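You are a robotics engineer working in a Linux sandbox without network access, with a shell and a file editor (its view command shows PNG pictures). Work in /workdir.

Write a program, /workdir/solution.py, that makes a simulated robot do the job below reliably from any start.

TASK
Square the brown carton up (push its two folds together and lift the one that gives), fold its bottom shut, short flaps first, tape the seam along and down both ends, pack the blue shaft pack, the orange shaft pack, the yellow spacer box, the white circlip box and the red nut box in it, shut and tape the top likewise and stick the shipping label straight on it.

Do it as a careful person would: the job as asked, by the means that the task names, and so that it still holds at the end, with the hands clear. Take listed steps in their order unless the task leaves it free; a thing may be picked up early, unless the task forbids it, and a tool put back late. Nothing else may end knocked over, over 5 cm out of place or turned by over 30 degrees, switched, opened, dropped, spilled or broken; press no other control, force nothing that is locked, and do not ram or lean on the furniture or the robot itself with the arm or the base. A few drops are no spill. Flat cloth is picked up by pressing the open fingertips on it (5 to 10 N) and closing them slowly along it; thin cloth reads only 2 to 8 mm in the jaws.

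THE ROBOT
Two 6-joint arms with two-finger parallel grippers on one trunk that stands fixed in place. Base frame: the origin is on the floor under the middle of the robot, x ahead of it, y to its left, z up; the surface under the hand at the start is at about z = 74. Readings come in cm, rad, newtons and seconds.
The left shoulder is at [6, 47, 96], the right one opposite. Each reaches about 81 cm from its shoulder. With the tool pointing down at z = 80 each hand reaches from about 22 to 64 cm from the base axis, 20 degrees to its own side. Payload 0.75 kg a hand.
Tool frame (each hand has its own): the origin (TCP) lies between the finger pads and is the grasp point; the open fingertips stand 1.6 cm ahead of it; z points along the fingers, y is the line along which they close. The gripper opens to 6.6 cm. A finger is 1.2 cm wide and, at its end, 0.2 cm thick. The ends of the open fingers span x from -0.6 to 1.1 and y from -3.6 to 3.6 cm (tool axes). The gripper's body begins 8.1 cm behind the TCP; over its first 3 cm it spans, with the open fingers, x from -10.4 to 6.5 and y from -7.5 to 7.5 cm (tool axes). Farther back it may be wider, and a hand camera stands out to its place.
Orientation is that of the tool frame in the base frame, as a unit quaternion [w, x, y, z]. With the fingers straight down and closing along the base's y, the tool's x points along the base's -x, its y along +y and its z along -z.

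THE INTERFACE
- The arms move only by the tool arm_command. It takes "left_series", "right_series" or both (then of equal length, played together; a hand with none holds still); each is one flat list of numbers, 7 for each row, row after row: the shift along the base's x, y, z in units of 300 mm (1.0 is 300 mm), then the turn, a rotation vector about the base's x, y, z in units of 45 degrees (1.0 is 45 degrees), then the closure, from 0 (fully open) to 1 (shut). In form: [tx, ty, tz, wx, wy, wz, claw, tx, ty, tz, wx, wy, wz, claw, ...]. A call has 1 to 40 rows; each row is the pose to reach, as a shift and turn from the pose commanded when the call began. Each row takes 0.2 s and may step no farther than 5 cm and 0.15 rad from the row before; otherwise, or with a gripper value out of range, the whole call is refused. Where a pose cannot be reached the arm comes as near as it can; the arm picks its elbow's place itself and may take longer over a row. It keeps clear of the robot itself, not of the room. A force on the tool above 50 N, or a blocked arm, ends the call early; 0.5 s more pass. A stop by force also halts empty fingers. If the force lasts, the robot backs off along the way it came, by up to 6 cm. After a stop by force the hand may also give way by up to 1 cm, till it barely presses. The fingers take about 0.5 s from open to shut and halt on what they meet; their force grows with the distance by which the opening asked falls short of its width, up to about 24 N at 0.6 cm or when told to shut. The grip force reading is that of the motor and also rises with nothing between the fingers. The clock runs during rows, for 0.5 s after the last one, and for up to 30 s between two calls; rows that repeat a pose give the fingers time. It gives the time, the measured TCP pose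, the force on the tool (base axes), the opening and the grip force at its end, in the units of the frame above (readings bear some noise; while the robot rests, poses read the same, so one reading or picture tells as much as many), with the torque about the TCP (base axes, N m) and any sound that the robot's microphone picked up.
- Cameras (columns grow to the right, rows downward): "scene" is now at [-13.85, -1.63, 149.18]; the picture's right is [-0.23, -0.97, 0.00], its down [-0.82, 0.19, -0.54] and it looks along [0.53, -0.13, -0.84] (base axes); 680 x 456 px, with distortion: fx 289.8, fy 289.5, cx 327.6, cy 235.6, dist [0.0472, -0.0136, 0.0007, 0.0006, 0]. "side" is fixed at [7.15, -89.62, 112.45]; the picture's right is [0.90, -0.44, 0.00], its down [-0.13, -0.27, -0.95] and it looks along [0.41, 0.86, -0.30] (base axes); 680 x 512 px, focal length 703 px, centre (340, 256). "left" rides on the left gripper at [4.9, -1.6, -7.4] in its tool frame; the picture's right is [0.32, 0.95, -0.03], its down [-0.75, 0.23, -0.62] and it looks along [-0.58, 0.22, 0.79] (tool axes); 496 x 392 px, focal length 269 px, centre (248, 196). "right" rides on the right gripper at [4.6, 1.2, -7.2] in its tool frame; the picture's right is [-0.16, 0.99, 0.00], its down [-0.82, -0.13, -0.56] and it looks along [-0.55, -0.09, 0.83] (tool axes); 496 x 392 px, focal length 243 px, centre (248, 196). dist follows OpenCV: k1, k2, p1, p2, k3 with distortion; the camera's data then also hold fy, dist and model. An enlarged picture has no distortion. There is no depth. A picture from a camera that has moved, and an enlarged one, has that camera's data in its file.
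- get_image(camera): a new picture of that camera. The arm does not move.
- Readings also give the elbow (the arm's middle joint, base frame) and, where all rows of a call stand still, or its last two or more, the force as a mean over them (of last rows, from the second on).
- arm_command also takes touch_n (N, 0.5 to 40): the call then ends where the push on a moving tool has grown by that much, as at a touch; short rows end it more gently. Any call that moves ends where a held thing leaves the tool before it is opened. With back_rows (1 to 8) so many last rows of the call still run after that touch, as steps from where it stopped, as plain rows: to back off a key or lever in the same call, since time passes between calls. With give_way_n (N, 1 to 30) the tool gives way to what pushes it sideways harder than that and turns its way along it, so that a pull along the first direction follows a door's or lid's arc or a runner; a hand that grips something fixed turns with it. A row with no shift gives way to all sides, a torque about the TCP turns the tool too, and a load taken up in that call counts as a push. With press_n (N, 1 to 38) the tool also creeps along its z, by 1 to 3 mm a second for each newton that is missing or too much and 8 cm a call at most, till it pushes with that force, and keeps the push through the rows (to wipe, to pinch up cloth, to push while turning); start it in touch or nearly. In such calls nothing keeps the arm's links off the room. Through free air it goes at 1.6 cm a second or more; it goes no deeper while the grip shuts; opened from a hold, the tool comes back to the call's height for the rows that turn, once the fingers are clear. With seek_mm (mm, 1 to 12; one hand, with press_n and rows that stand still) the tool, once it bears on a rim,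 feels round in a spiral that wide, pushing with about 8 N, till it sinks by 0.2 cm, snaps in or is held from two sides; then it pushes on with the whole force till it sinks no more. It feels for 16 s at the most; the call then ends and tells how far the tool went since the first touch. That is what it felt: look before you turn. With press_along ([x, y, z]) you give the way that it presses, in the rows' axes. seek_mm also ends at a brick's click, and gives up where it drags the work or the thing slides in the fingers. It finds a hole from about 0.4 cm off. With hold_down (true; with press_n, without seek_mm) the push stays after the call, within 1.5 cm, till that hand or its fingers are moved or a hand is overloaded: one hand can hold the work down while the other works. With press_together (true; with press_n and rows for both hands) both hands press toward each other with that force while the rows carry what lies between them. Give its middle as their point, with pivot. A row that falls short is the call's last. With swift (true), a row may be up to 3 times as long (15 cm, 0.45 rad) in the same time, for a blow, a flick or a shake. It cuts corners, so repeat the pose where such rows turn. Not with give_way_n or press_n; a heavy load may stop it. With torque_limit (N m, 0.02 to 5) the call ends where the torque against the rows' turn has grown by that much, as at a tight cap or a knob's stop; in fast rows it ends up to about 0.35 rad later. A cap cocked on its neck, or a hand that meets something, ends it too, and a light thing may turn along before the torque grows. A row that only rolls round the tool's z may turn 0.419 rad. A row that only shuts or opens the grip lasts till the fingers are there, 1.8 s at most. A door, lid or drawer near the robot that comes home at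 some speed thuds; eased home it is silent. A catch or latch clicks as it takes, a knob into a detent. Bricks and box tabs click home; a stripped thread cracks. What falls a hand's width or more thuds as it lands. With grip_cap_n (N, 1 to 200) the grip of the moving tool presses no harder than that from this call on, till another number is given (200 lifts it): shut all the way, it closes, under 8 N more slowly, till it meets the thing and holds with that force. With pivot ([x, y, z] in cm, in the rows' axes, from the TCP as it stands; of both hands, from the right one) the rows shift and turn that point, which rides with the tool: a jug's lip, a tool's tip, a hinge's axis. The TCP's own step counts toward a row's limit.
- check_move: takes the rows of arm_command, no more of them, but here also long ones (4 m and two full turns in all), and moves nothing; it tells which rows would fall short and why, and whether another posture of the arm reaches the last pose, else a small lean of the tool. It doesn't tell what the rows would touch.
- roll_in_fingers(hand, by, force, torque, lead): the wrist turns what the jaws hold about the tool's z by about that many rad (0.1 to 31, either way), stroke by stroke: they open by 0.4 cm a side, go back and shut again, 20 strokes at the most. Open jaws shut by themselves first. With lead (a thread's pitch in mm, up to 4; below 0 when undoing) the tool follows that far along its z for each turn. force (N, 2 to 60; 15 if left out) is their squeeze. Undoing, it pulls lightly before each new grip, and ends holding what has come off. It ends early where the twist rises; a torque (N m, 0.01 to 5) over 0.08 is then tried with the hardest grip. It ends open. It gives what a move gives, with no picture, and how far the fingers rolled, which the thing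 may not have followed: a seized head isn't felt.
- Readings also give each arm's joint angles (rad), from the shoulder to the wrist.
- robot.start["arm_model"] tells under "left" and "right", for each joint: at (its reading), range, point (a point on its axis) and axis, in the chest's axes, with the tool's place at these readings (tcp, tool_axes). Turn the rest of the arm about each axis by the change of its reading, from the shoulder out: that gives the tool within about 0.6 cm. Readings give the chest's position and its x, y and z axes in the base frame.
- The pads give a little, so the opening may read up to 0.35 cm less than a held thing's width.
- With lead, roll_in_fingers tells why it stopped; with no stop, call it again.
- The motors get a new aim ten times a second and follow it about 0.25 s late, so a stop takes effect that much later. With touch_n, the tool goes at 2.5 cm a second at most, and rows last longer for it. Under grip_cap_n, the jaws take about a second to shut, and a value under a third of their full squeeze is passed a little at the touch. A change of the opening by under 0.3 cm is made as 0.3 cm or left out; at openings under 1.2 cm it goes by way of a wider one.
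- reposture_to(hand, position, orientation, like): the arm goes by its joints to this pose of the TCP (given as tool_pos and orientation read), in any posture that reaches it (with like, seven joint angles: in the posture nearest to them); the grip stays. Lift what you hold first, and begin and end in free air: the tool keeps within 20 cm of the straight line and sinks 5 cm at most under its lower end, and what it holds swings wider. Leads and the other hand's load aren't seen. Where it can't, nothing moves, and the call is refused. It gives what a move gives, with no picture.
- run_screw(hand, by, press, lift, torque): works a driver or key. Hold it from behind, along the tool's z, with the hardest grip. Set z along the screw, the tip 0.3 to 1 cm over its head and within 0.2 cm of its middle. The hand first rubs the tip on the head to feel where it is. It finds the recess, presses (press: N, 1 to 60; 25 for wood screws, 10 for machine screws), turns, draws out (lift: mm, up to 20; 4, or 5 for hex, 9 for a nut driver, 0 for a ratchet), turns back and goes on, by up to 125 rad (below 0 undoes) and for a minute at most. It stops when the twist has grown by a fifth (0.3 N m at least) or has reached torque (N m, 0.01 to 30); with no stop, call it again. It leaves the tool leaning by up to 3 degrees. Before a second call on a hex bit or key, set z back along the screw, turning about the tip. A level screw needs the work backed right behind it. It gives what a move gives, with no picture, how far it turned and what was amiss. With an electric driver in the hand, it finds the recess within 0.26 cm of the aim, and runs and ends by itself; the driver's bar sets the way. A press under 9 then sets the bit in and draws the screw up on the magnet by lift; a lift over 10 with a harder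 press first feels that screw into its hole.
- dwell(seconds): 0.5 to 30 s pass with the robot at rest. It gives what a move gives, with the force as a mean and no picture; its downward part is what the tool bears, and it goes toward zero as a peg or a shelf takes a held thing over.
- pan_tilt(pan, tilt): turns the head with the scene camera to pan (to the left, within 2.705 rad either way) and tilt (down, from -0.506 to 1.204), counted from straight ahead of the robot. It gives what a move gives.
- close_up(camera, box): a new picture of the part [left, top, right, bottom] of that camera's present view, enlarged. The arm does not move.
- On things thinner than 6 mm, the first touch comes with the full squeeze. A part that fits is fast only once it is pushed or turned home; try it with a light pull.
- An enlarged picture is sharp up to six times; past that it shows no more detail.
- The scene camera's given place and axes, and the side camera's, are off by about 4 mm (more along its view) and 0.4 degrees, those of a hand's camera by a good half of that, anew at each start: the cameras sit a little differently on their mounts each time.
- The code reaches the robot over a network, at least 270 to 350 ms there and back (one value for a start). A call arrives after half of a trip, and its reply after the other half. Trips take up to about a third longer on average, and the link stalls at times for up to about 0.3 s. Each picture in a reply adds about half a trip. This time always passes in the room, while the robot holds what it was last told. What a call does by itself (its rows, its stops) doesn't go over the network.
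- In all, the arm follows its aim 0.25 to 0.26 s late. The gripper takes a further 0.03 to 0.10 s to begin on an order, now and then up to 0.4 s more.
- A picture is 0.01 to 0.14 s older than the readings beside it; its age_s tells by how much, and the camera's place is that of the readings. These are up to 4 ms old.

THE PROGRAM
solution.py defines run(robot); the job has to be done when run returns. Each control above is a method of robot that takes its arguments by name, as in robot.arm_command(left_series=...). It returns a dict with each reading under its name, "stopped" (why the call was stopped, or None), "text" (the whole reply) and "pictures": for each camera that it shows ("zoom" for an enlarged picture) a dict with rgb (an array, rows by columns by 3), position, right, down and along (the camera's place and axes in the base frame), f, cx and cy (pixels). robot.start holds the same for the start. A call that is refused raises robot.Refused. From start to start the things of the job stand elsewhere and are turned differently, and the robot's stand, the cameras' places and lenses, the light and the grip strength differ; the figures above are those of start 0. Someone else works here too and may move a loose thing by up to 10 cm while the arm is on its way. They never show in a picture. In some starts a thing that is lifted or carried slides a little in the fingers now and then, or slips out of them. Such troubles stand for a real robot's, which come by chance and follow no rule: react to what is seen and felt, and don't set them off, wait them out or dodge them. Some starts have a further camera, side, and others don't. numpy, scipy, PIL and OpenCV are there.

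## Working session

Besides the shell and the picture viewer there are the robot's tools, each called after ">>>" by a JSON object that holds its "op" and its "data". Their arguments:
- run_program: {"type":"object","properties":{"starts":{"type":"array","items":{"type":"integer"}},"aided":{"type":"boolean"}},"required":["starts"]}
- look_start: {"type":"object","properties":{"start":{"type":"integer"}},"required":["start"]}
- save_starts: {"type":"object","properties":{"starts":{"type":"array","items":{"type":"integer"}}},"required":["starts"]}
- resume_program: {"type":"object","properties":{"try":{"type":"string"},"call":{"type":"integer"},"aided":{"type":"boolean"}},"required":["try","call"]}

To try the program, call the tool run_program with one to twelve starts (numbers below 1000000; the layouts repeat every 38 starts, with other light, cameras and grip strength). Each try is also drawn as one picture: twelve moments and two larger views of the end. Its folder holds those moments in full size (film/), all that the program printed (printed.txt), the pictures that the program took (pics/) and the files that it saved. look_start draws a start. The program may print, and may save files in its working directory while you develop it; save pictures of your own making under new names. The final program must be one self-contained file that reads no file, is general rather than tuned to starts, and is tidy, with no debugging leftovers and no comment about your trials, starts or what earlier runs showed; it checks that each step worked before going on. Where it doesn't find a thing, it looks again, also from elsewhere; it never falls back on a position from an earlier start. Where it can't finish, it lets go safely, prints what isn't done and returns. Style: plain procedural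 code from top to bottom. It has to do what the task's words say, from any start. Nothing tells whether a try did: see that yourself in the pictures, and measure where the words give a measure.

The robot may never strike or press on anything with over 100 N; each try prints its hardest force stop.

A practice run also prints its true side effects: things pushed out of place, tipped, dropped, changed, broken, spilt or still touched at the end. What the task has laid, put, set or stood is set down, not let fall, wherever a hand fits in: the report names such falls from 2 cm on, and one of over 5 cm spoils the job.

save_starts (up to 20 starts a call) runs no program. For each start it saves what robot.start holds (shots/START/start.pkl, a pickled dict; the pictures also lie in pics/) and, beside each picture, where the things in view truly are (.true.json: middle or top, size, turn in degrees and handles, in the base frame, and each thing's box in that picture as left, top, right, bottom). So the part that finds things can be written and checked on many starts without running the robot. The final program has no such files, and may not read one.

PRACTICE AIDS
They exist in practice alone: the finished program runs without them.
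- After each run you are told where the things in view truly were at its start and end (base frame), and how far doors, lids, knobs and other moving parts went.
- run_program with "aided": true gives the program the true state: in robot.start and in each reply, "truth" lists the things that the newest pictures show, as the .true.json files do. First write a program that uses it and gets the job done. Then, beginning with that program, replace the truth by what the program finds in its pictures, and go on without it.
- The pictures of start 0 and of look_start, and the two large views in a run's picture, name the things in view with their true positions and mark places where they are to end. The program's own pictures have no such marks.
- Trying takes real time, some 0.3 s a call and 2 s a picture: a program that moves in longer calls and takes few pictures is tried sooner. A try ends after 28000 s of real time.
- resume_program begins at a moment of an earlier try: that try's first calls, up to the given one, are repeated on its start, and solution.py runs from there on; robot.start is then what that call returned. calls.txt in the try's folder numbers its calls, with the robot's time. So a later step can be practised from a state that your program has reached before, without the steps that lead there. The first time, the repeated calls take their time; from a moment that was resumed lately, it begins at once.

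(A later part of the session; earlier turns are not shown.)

```bash
cd /workdir && wc -l prog/*.py && cat prog/a_core.py
```

```text
  530 prog/a_core.py
   54 prog/b_look.py
  114 prog/c_outline.py
  162 prog/d_things.py
   72 prog/dev.py
  151 prog/e_calibrate.py
  154 prog/f_square.py
   80 prog/g_carry.py
   79 prog/h_shut.py
   56 prog/i_take.py
  129 prog/j_tape.py
 1581 total
"""Squares a carton up, shuts and tapes its bottom, packs it, shuts and tapes its top, and labels it.

Lengths are in cm, forces in newtons and angles in degrees, but joint angles in rad.
A hand's pose is (point between the fingertips, tool axes as columns, opening).
A carton's axes are u (along it, toward the right arm), w (across it, away from the robot) and Z.
"""
import itertools
import re

import cv2
import numpy as np
from scipy.optimize import least_squares
from scipy.spatial import cKDTree
from scipy.spatial.transform import Rotation

X, Y, Z = np.eye(3)
FLAT = np.array([1.0, 1.0, 0.0])
CUBE = np.array(list(itertools.product((-1.0, 1.0), repeat=3)))
HANDS = ("left", "right")
OTHER = {"left": "right", "right": "left"}
SIDE = {"left": 1.0, "right": -1.0}

link = {}     # the robot and its latest readings
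arms = {}     # for each hand: where it was sent, how it is calibrated and what it holds
world = {}    # what has been found out about the workplace
things = {}   # where each thing was last seen, as a block: (middle, axes, half sizes)
solids = {}   # what the arms keep clear of: name -> list of blocks


class Trouble(Exception):
    """A step did not work out."""


class Slipped(Trouble):
    """What a hand held has left it."""


# ------------------------------------------------------------------ geometry

def unit(v):
    return np.asarray(v, float) / np.linalg.norm(v, axis=-1, keepdims=True)


def length(v):
    return np.linalg.norm(v, axis=-1)


def cos_sin(angle):
    return np.cos(np.radians(angle)), np.sin(np.radians(angle))


def matrix_of(rotation_vector):
    return Rotation.from_rotvec(rotation_vector).as_matrix()


def vector_of(rotation_matrix):
    return Rotation.from_matrix(rotation_matrix).as_rotvec()


def turn(axis, angle):
    return matrix_of(unit(axis) * np.radians(angle))


def angle_between(a, b):
    """Angle in rad between two sets of axes."""
    return np.arccos(np.clip(((a * b).sum((-1, -2)) - 1) / 2, -1, 1))


def heading(yaw):
    return np.array([*cos_sin(yaw), 0.0])


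def yaw_of(direction):
    return np.degrees(np.arctan2(direction[1], direction[0]))


def corners_of(middle, axes, half):
    return middle + CUBE * half @ axes.T


def lean(toward, angle):
    """Straight down, swung toward a level direction."""
    c, s = cos_sin(angle)
    return s * unit(toward) - c * Z


def tool(z, x=None, y=None):
    """Tool axes with the fingers along z and with x or y as near as can be to the one given."""
    z = unit(z)
    x = unit(np.cross(y, z) if x is None else x - z * (z @ x))
    return np.column_stack([x, np.cross(z, x), z])


# ------------------------------------------------------------------ the arms' model

UPPER_ARM, FOREARM, ELBOW_KINK = 30.59, 30.0, 0.196
TCP_TO_TIP = np.array([0.25, 0.0, 1.6])
WRIST_TO_TIP = TCP_TO_TIP + 19.97 * Z
FULL_OPENING = 6.6
JOINT_LOW = np.array([-3.054, -1.815, 0.58, -3.054, -1.832, -3.054])
JOINT_HIGH = np.array([3.054, 1.221, 3.0, 3.054, 2.199, 3.054])
JOINT_STIFFNESS = np.array([200.0, 250.0, 420.0, 110.0, 200.0, 20.0])
AS_BUILT = np.zeros(11)   # a calibration: six joint offsets, the shoulder's shift and its tilt

# Balls (x, y, z from the fingertips, radius) that fill a finger and the rest of the hand.
FINGER_BALLS = np.array([[0, 0.2, -0.4, 0.45], [0, 0.6, -2.6, 1.0], [-0.2, 1.1, -5.2, 1.7], [-0.2, 1.2, -7.8, 2.2]])
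HAND_BALLS = np.array([[x, y, -11.0, 1.35] for x in (-2.2, 1.8) for y in (-6.2, -2.1, 2.1, 6.2)]
                      + [[4.6, -1.2, -9.6, 1.6], [4.6, 1.2, -9.6, 1.6], [-9.3, 0, -13.2, 3.0], [-4.5, 0, -15.5, 3.0],
                         [0, 0, -14.5, 3.3], [0, 0, -18.0, 3.3], [0, 0, -21.6, 3.5]])
FOREARM_BALLS = np.array([[0.22, 5.0], [0.45, 3.5], [0.65, 3.0], [0.82, 3.0], [1.0, 4.0]])   # share of the way to the elbow, radius


def shoulder(hand):
    return np.array([6.0, 47.0 * SIDE[hand], 96.0])


def joint_turn(axis, angles):
    i, j = (axis + 1) % 3, (axis + 2) % 3
    m = np.zeros(np.shape(angles) + (3, 3))
    m[..., axis, axis] = 1
    m[..., i, i] = m[..., j, j] = np.cos(angles)
    m[..., j, i] = np.sin(angles)
    m[..., i, j] = -m[..., j, i]
    return m


def arm_points(hand, joints, calibration=None):
    """Fingertip point, tool axes, wrist and elbow for one posture or for rows of postures."""
    cal = arms[hand]["calibration"] if calibration is None else calibration
    q = np.moveaxis(joints + cal[:6], -1, 0)
    waist = matrix_of([cal[9], cal[10], 0]) @ joint_turn(2, -SIDE[hand] * q[0])
    elbow = shoulder(hand) + cal[6:9] + (waist @ joint_turn(1, q[1] + ELBOW_KINK))[..., 2] * UPPER_ARM
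    forearm = waist @ joint_turn(1, q[1] + q[2])
    wrist = elbow + forearm[..., 2] * FOREARM
    axes = forearm @ joint_turn(2, -SIDE[hand] * q[3]) @ joint_turn(1, q[4]) @ joint_turn(2, -SIDE[hand] * q[5])
    return wrist + axes @ WRIST_TO_TIP, axes, wrist, elbow


def postures_for(hand, tips, axes):
    """Both wrist postures for each of n poses (n, 2, 6); too far a pose gives a straight elbow."""
    cal, sign = arms[hand]["calibration"], -SIDE[hand]
    base = matrix_of([cal[9], cal[10], 0])
    out = (tips - axes @ WRIST_TO_TIP - shoulder(hand) - cal[6:9]) @ base
    reach = np.clip(length(out), 1.0, UPPER_ARM + FOREARM - 1e-6)
    azimuth, slope = np.arctan2(out[:, 1], out[:, 0]), np.arctan2(length(out[:, :2]), out[:, 2])
    upper = slope - np.arccos((UPPER_ARM ** 2 + reach ** 2 - FOREARM ** 2) / (2 * UPPER_ARM * reach)) - ELBOW_KINK
    fore = slope + np.arccos((FOREARM ** 2 + reach ** 2 - UPPER_ARM ** 2) / (2 * FOREARM * reach))
    m = np.swapaxes(base @ joint_turn(2, azimuth) @ joint_turn(1, fore), 1, 2) @ axes
    both = [[sign * azimuth, upper, fore - upper, sign * np.arctan2(flip * m[:, 1, 2], flip * m[:, 0, 2]),
             flip * np.arccos(np.clip(m[:, 2, 2], -1, 1)), sign * np.arctan2(flip * m[:, 2, 1], -flip * m[:, 2, 0])]
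            for flip in (1, -1)]
    return (np.moveaxis(np.array(both), -1, 0) - cal[:6] + np.pi) % (2 * np.pi) - np.pi


def joint_margin(joints):
    return np.minimum(joints - JOINT_LOW, JOINT_HIGH - joints).min(-1)


def point_rates(hand, joints, offset):
    """A point that rides on the tool, and how far it goes per rad of each joint (n, 3, 6)."""
    tips, axes = arm_points(hand, joints[:, None] + 1e-5 * np.eye(7, 6))[:2]
    points = tips + axes @ offset
    return points[:, 6], np.swapaxes(points[:, :6] - points[:, 6:], 1, 2) / 1e-5


def arm_balls(hand, joints, opening, loaded=True):
    """Middles (n, k, 3) and radii (k) of balls that fill the hand, what it holds and the forearm."""
    tips, axes, wrist, elbow = arm_points(hand, joints)
    finger = FINGER_BALLS + [0, opening / 2, 0, 0]
    balls = np.vstack([finger, finger * [1, -1, 1, 1], HAND_BALLS] + [arms[hand]["load"]] * loaded)
    on_hand = tips[:, None] + balls[:, :3] @ np.swapaxes(axes, 1, 2)
    on_forearm = wrist[:, None] + FOREARM_BALLS[:, :1] * (elbow - wrist)[:, None]
    return np.concatenate([on_hand, on_forearm], 1), np.r_[balls[:, 3], FOREARM_BALLS[:, 1]]


def gap_to(points, blocks):
    """How far each point is from the nearest of the blocks; below zero inside."""
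    if not blocks:
        return np.full(np.shape(points)[:-1], np.inf)
    middles, axes, halves = (np.array(part, float) for part in zip(*blocks))
    beyond = np.abs((np.reshape(points, (1, -1, 3)) - middles[:, None]) @ axes) - halves[:, None]
    return (length(np.maximum(beyond, 0)) + np.minimum(beyond.max(-1), 0)).min(0).reshape(np.shape(points)[:-1])


def clearance(hand, joints, opening, ignore=()):
    """For each posture, the least gap between the arm and the table, the robot and all solids."""
    points, radii = arm_balls(hand, joints, opening)
    x, y, z = np.moveaxis(points, -1, 0)
    platform = np.hypot(np.maximum(x - 18, 0), np.maximum(z - 83.5, 0))
    turrets = np.hypot(np.maximum(np.hypot(x - 6, np.abs(y) - 47) - 8.7, 0), np.maximum(z - 98, 0))
    gaps = [platform - 1.2, turrets - 1.2, gap_to(points, [block for name in solids if name not in ignore for block in solids[name]])]
    if "table" not in ignore:
        gaps.append(z - world["table"])
    if OTHER[hand] not in ignore:
        other = arms[OTHER[hand]]
        others, other_radii = arm_balls(OTHER[hand], other["joints"][None], other["opening"])
        squares = (points ** 2).sum(-1)[..., None] + (others[0] ** 2).sum(-1) - 2 * points @ others[0].T
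        gaps.append((np.sqrt(np.abs(squares)) - other_radii).min(-1))
    return (np.min(gaps, 0) - radii).min(-1)


# ------------------------------------------------------------------ talking to the robot

def ask(control, **arguments):
    reply = getattr(link["robot"], control)(**arguments)
    dev_reply(control, reply)  # dev
    if "left_tool_pos" in reply:
        link["readings"] = {key: value for key, value in reply.items() if key.startswith(HANDS)}
    link["sounds"] += " ".join(re.findall(r"heard.*", reply["text"]))
    return reply


def reading(hand, name):
    return np.array(link["readings"][f"{hand}_{name}"], float)


def joints_now(hand):
    return np.delete(reading(hand, "joint angles"), 2)


def pose_now(hand):
    return arm_points(hand, joints_now(hand))[:2]


def pose_sent(hand):
    return (*arm_points(hand, arms[hand]["joints"])[:2], arms[hand]["opening"])


def as_command(hand, joints):
    """The TCP pose that the robot has to be told in order to aim its motors at these joint angles."""
    tips, axes = arm_points(hand, joints, AS_BUILT)[:2]
    return tips - axes @ TCP_TO_TIP, axes


def joint_lag(hand, joints, way):
    """How far weight and friction leave each joint from its aim, by the way (-1 to 1) that it last turned."""
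    levers = -point_rates(hand, np.atleast_2d(joints), -15 * Z)[1][:, 2].reshape(joints.shape)
    falling = [3.5, 4.2, 11.6, 5.7, 6.4, 3.3] + levers * [0, 0.86, 0.12, 1.3, 0.6, 0]
    rising = [-3.9, -9.3, -7.7, -4.4, -4.6, -4.3] + levers * [0, 0.27, 0.13, 1.2, 0.5, 0]
    return (falling * (1 - way) + rising * (1 + way)) / 2000


def restate_command(hand):
    """Makes the commanded pose known exactly, as it is not after a stop. The hand must be in free air."""
    arm = arms[hand]
    aim = arm["joints"] - joint_lag(hand, arm["joints"], arm["way"])
    point, axes = as_command(hand, aim)
    try:
        reply = ask("reposture_to", hand=hand, position=point.tolist(), like=np.insert(aim, 2, 0).tolist(),
                    orientation=np.roll(Rotation.from_matrix(axes).as_quat(), 1).tolist())
    except link["robot"].Refused:
        return
    if reply["stopped"]:
        take_stock(hand)
    else:
        arm.update(command=(point, axes), exact=True)


def take_stock(hand):
    """After a stop the arm is told to stay where it is."""
    joints, way = joints_now(hand), np.zeros(6)
    arms[hand].update(joints=joints, way=way, push=np.zeros(3), exact=False,
                      command=as_command(hand, joints - joint_lag(hand, joints, way)))


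def between(rows, places):
    """Rows read off at fractional row numbers."""
    low = np.minimum(places.astype(int), len(rows) - 2)
    share = (places - low).reshape((-1,) + (1,) * (rows.ndim - 1))
    return rows[low] * (1 - share) + rows[low + 1] * share


def split_steps(sizes):
    """Fractional row numbers that cut each step into as many parts as its size asks for."""
    return np.concatenate([[0.0]] + [k + np.arange(1, n + 1) / n for k, n in enumerate(sizes.astype(int) + 1)])


def keep_point_straight(hand, joints, places):
    """In-between postures whose first three joints keep the hand's working point on its straight line."""
    offset = arms[hand]["working point"]
    wanted = between(point_rates(hand, joints, offset)[0], places)
    joints = between(joints, places)
    for _ in range(5):
        points, rates = point_rates(hand, joints, offset)
        rates_t = np.swapaxes(rates[..., :3], 1, 2)
        joints[:, :3] += np.linalg.solve(rates_t @ rates[..., :3] + np.eye(3), rates_t @ (wanted - points)[..., None])[..., 0]
    return joints


def motor_rows(hand, joints, openings, push):
    """Rows of: motor aims, joints, ways of turning, push and opening."""
    arm = arms[hand]
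    ways = [arm["way"]]
    for change in np.diff(joints, axis=0):
        ways.append(np.clip(ways[-1] + change / 0.003, -1, 1))
    pushes = np.linspace(arm["push"], arm["push"] if push is None else push, len(joints))
    torques = (np.einsum("ni,nij->nj", pushes, point_rates(hand, joints, arm["working point"])[1])
               + arm["weight"] * point_rates(hand, joints, arm["weight point"])[1][:, 2])
    bend = torques / 100 / JOINT_STIFFNESS
    return np.column_stack([joints - joint_lag(hand, joints, np.array(ways)) + bend, joints, ways, pushes, openings])


def follow(paths, push=None, **options):
    """Takes the arms along {hand: (rows of joints, openings)}, which begin where they stand.

    push is {hand: force}: what the hand is to exert by the end, and from then on.
    """
    places = split_steps(np.max([np.abs(np.diff(joints, axis=0)).max(1) for joints, _ in paths.values()], 0) / 0.13)
    rows = {hand: motor_rows(hand, keep_point_straight(hand, joints, places), between(openings, places), (push or {}).get(hand))
            for hand, (joints, openings) in paths.items()}
    sizes = []
    for hand in paths:
        points, axes = as_command(hand, rows[hand][:, :6])
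        points[0], axes[0] = arms[hand]["command"]
        sizes += [length(np.diff(points, axis=0)) / 4.6, angle_between(axes[1:], axes[:-1]) / 0.14]
    places = split_steps(np.max(sizes, 0))[1:]
    rows = {hand: between(rows[hand], places) for hand in paths}
    done = 0
    while done < len(places):
        commands = {hand: as_command(hand, rows[hand][done:done + 40, :6]) for hand in paths}
        near = np.all([angle_between(commands[hand][1], arms[hand]["command"][1]) < 2.9 for hand in paths], 0)
        count = len(near) if near.all() else int(near.argmin())
        series = {}
        for hand, (points, axes) in commands.items():
            point, start = arms[hand]["command"]
            closure = np.clip(1 - rows[hand][done:done + 40, 21] / FULL_OPENING, 0, 1)
            table = np.column_stack([(points - point) / 30, vector_of(axes @ start.T) / (np.pi / 4), closure])
            series[f"{hand}_series"] = table[:count].ravel().tolist()
        reply = ask("arm_command", **series, **options)
        stop = reply["stopped"] or ("a pose was out of reach" if "out of reach" in reply["text"] else "")
        count = min([count] + [int(row) for row in re.findall(r"in row (\d+)", stop)])
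        done += count
        for hand, (points, axes) in commands.items():
            row = rows[hand][done - 1]
            arms[hand].update(command=(points[count - 1], axes[count - 1]), joints=row[6:12], way=row[12:18], push=row[18:21], opening=row[21])
            dev_moved(hand, row, stop, options)  # dev
            if stop:
                take_stock(hand)
        if "left the tool" in stop:
            if any(arms[hand]["holds"] and f"{hand} hand" in stop for hand in paths):
                raise Slipped(stop)
            rest = {hand: (np.vstack([arms[hand]["joints"], rows[hand][done - 1:, 6:12]]),
                           np.r_[arms[hand]["opening"], rows[hand][done - 1:, 21]]) for hand in paths}
            return follow(rest, {hand: rows[hand][-1, 18:21] for hand in paths}, **options)
        if stop:
            raise Trouble(stop)


# ------------------------------------------------------------------ moving

def waypoints(routes, step=2.0, swing=7.0):
    """Cuts {hand: poses} into equally many short steps: {hand: (points, axes, openings)}."""
    counts = [max(max(length(poses[k + 1][0] - poses[k][0]) / step, np.degrees(angle_between(poses[k + 1][1], poses[k][1])) / swing)
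                  for poses in routes.values()) for k in range(len(next(iter(routes.values()))) - 1)]
    places = split_steps(np.array(counts) * 0.999)
    low = np.minimum(places.astype(int), len(counts) - 1)
    cut = {}
    for hand, poses in routes.items():
        points, axes, openings = (np.array(part, float) for part in zip(*poses))
        turns = vector_of(axes[1:] @ np.swapaxes(axes[:-1], 1, 2))
        cut[hand] = (between(points, places), matrix_of(turns[low] * (places - low)[:, None]) @ axes[low], between(openings, places))
    return cut


def joint_path(hand, points, axes, start=None, slack=6.0):
    """The smoothest rows of joints through the waypoints, or None.

    The wrist may change over to its other posture where that turns the tool off its course by less than slack.
    """
    options = postures_for(hand, points, axes)
    margins = joint_margin(options)
    unfit = np.where(margins < 0.015, np.inf, np.maximum(0.15 - margins, 0))
    if np.isinf(unfit[1:].min(1)).any():
        return None
    before, after = options[:-1, :, None], options[1:, None]
    halfway = arm_points(hand, (before + after) / 2)[1]
    off = np.degrees(angle_between(halfway, axes[:-1, None, None]) + angle_between(halfway, axes[1:, None, None])
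                     - angle_between(axes[:-1], axes[1:])[:, None, None]) / 2
    steps = np.where(off > slack, np.inf, np.abs(after - before).sum(-1) + 0.2 * off)
    if start is None:
        total = unfit[0] + 0.2 * np.abs(options[0] - arms[hand]["joints"]).sum(-1)
    else:
        total = np.where(np.arange(2) == np.abs(options[0] - start).sum(-1).argmin(), 0.0, np.inf)
    came_from = []
    for k in range(len(steps)):
        sums = total[:, None] + steps[k]
        came_from.append(sums.argmin(0))
        total = sums.min(0) + unfit[k + 1]
    if np.isinf(total.min()):
        return None
    choices = [total.argmin()]
    for origin in came_from[::-1]:
        choices.append(origin[choices[-1]])
    joints = options[np.arange(len(options)), choices[::-1]]
    if start is not None:
        joints[0] = start
    return joints


def room_along(hand, poses, ignore=(), slack=6.0):
    """The least gap that the arm would have on straight lines through the poses; -99 if it cannot follow them."""
    points, axes, openings = waypoints({hand: poses + poses[-1:]}, 3.0, 10.0)[hand]
    joints = joint_path(hand, points, axes, slack=slack)
    return -99.0 if joints is None else clearance(hand, joints, openings.max(), ignore).min()


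def most_room(hand, options, route, ignore=(), enough=1.5):
    """The first of the options whose route(*option) leaves the arm enough room, or else the one that leaves most: (room, option)."""
    rooms = []
    for option in options:
        rooms.append((room_along(hand, route(*option), ignore), option))
        if rooms[-1][0] >= enough:
            break
    return max(rooms, key=lambda pair: pair[0])


def roomiest(hand, options, route, ignore=()):
    room, option = most_room(hand, options, route, ignore)
    note("roomiest", hand, room, option)  # dev
    if room < -1:
        raise Trouble(f"the {hand} hand has no room")
    return option


def move(step=2.0, swing=7.0, hold=0, slack=6.0, push=None, options=None, **goals):
    """Straight moves of one hand or both through lists of poses, step cm and swing degrees to a row at most."""
    routes = {hand: [pose_sent(hand)] + poses for hand, poses in goals.items()}
    longest = max(map(len, routes.values())) + hold
    cut = waypoints({hand: poses + poses[-1:] * (longest - len(poses)) for hand, poses in routes.items()}, step, swing)
    paths = {hand: (joint_path(hand, points, axes, arms[hand]["joints"], slack), openings) for hand, (points, axes, openings) in cut.items()}
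    for hand, (joints, _) in paths.items():
        if joints is None:
            dev_unreachable(hand, cut[hand])  # dev
            raise Trouble(f"the {hand} arm does not reach")
    follow(paths, push, **(options or {}))


def shifted(hand, shift, opening=None):
    """The pose that a hand was sent to, shifted."""
    point, axes, present = pose_sent(hand)
    return point + shift, axes, present if opening is None else opening


def set_jaws(opening, hands, squeeze=200):
    rows = 5 if squeeze < 24 else 3
    move(hold=rows, options={"grip_cap_n": squeeze}, **{hand: [shifted(hand, 0, opening)] for hand in hands})


def exert(**pushes):
    """Lets hands that touch something push on it with these forces."""
    move(hold=4, push=pushes, **{hand: [pose_sent(hand)] for hand in pushes})


def joint_line(corners):
    corners = np.array(corners)
    return between(corners, split_steps(np.abs(np.diff(corners, axis=0) * [1.5, 1.5, 1.2, 1, 1, 1]).max(1) / 0.12))


def raised(hand, joints, up, back):
    """A posture with the wrist higher and nearer to the shoulder, and the hand turned much as before."""
    tip, axes, wrist, _ = arm_points(hand, joints)
    options = postures_for(hand, (tip + up * Z - back * unit((wrist - shoulder(hand)) * FLAT))[None], axes[None])[0]
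    return np.clip(options[np.abs(options - joints).sum(1).argmin()], JOINT_LOW + 0.05, JOINT_HIGH - 0.05)


def travel_to_posture(hand, goal, opening):
    """Goes through free air to a posture, by way of one or two higher ones where something is in between."""
    arm = arms[hand]
    start, widest = arm["joints"], max(opening, arm["opening"])
    if np.allclose(start, goal, atol=1e-3) and opening == arm["opening"]:
        return
    ends = clearance(hand, np.array([start, goal]), widest)
    if not arm["exact"] and ends[0] > 2.5:
        restate_command(hand)
    chance = np.random.default_rng(0)
    candidates = [[start, goal]]
    for size in np.linspace(6, 30, 150):
        first, second = (raised(hand, end, *chance.uniform([0, -0.3], 1) * size) for end in (start, goal))
        middle = raised(hand, start + (goal - start) * chance.uniform(0, 1, 6), *chance.uniform([0, -0.5], 1) * size)
        candidates += [[start, middle, goal], [start, first, second, goal], [start, first, middle, second, goal]]
    candidates.sort(key=lambda corners: np.abs(np.diff(corners, axis=0)).max(1).sum())
    for wanted in (3.0, 1.2):
        for corners in candidates:
            joints = joint_line(corners)
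            rows = np.arange(len(joints))
            needed = np.minimum(wanted, np.minimum(ends[0] + 0.4 * rows, ends[1] + 0.4 * rows[::-1]) - 0.6)
            gaps = clearance(hand, joints, widest)
            if (gaps >= needed).all():
                strides = length(np.diff(arm_points(hand, joints)[0], axis=0))
                joints = between(joints, split_steps(strides / np.maximum(np.minimum(gaps[:-1], gaps[1:]) / 2, 1.5)))
                openings = np.interp(np.arange(len(joints)), [0, min(4, len(joints) - 1)], [arm["opening"], opening])
                follow({hand: (joints, openings)})
                if not arm["exact"] or np.abs(joints_now(hand) - goal).max() > 0.5:
                    restate_command(hand)
                return
    note("no way", hand, start, goal, ends)  # dev
    raise Trouble(f"the {hand} arm finds no free way")


def travel(hand, poses, slack=6.0):
    """Goes through free air to the first pose, in a posture from which the others can be followed."""
    points, axes, _ = waypoints({hand: poses + poses[-1:]}, 3.0, 10.0)[hand]
    joints = joint_path(hand, points, axes, slack=slack)
    if joints is None:
        dev_unreachable(hand, (points, axes))  # dev
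        raise Trouble(f"the {hand} arm does not reach")
    travel_to_posture(hand, joints[0], poses[0][2])


def park(hand):
    """Takes an arm out of the scene camera's view of the table."""
    travel_to_posture(hand, np.array([-0.25, -0.5, 1.75, 0.0, 1.3, 0.0]), arms[hand]["opening"])


def let_go_of_load(hand):
    arms[hand].update({"holds": None, "load": np.zeros((0, 4)), "working point": np.zeros(3), "weight point": np.zeros(3), "weight": 0.0})


def wake_up(robot):
    for table in (link, arms, world, things, solids):
        table.clear()
    link.update(robot=robot, sounds="", readings={key: value for key, value in robot.start.items() if key.startswith(HANDS)})
    world.update({"table": 74.0, "table felt": False, "camera": np.zeros(6), "casts": {}, "upper flaps": OPEN, "lower flaps": OPEN})
    for hand in HANDS:
        arms[hand] = {"calibration": AS_BUILT, "opening": FULL_OPENING}
        let_go_of_load(hand)
        take_stock(hand)
        restate_command(hand)
    for hand in HANDS:
        park(hand)
```

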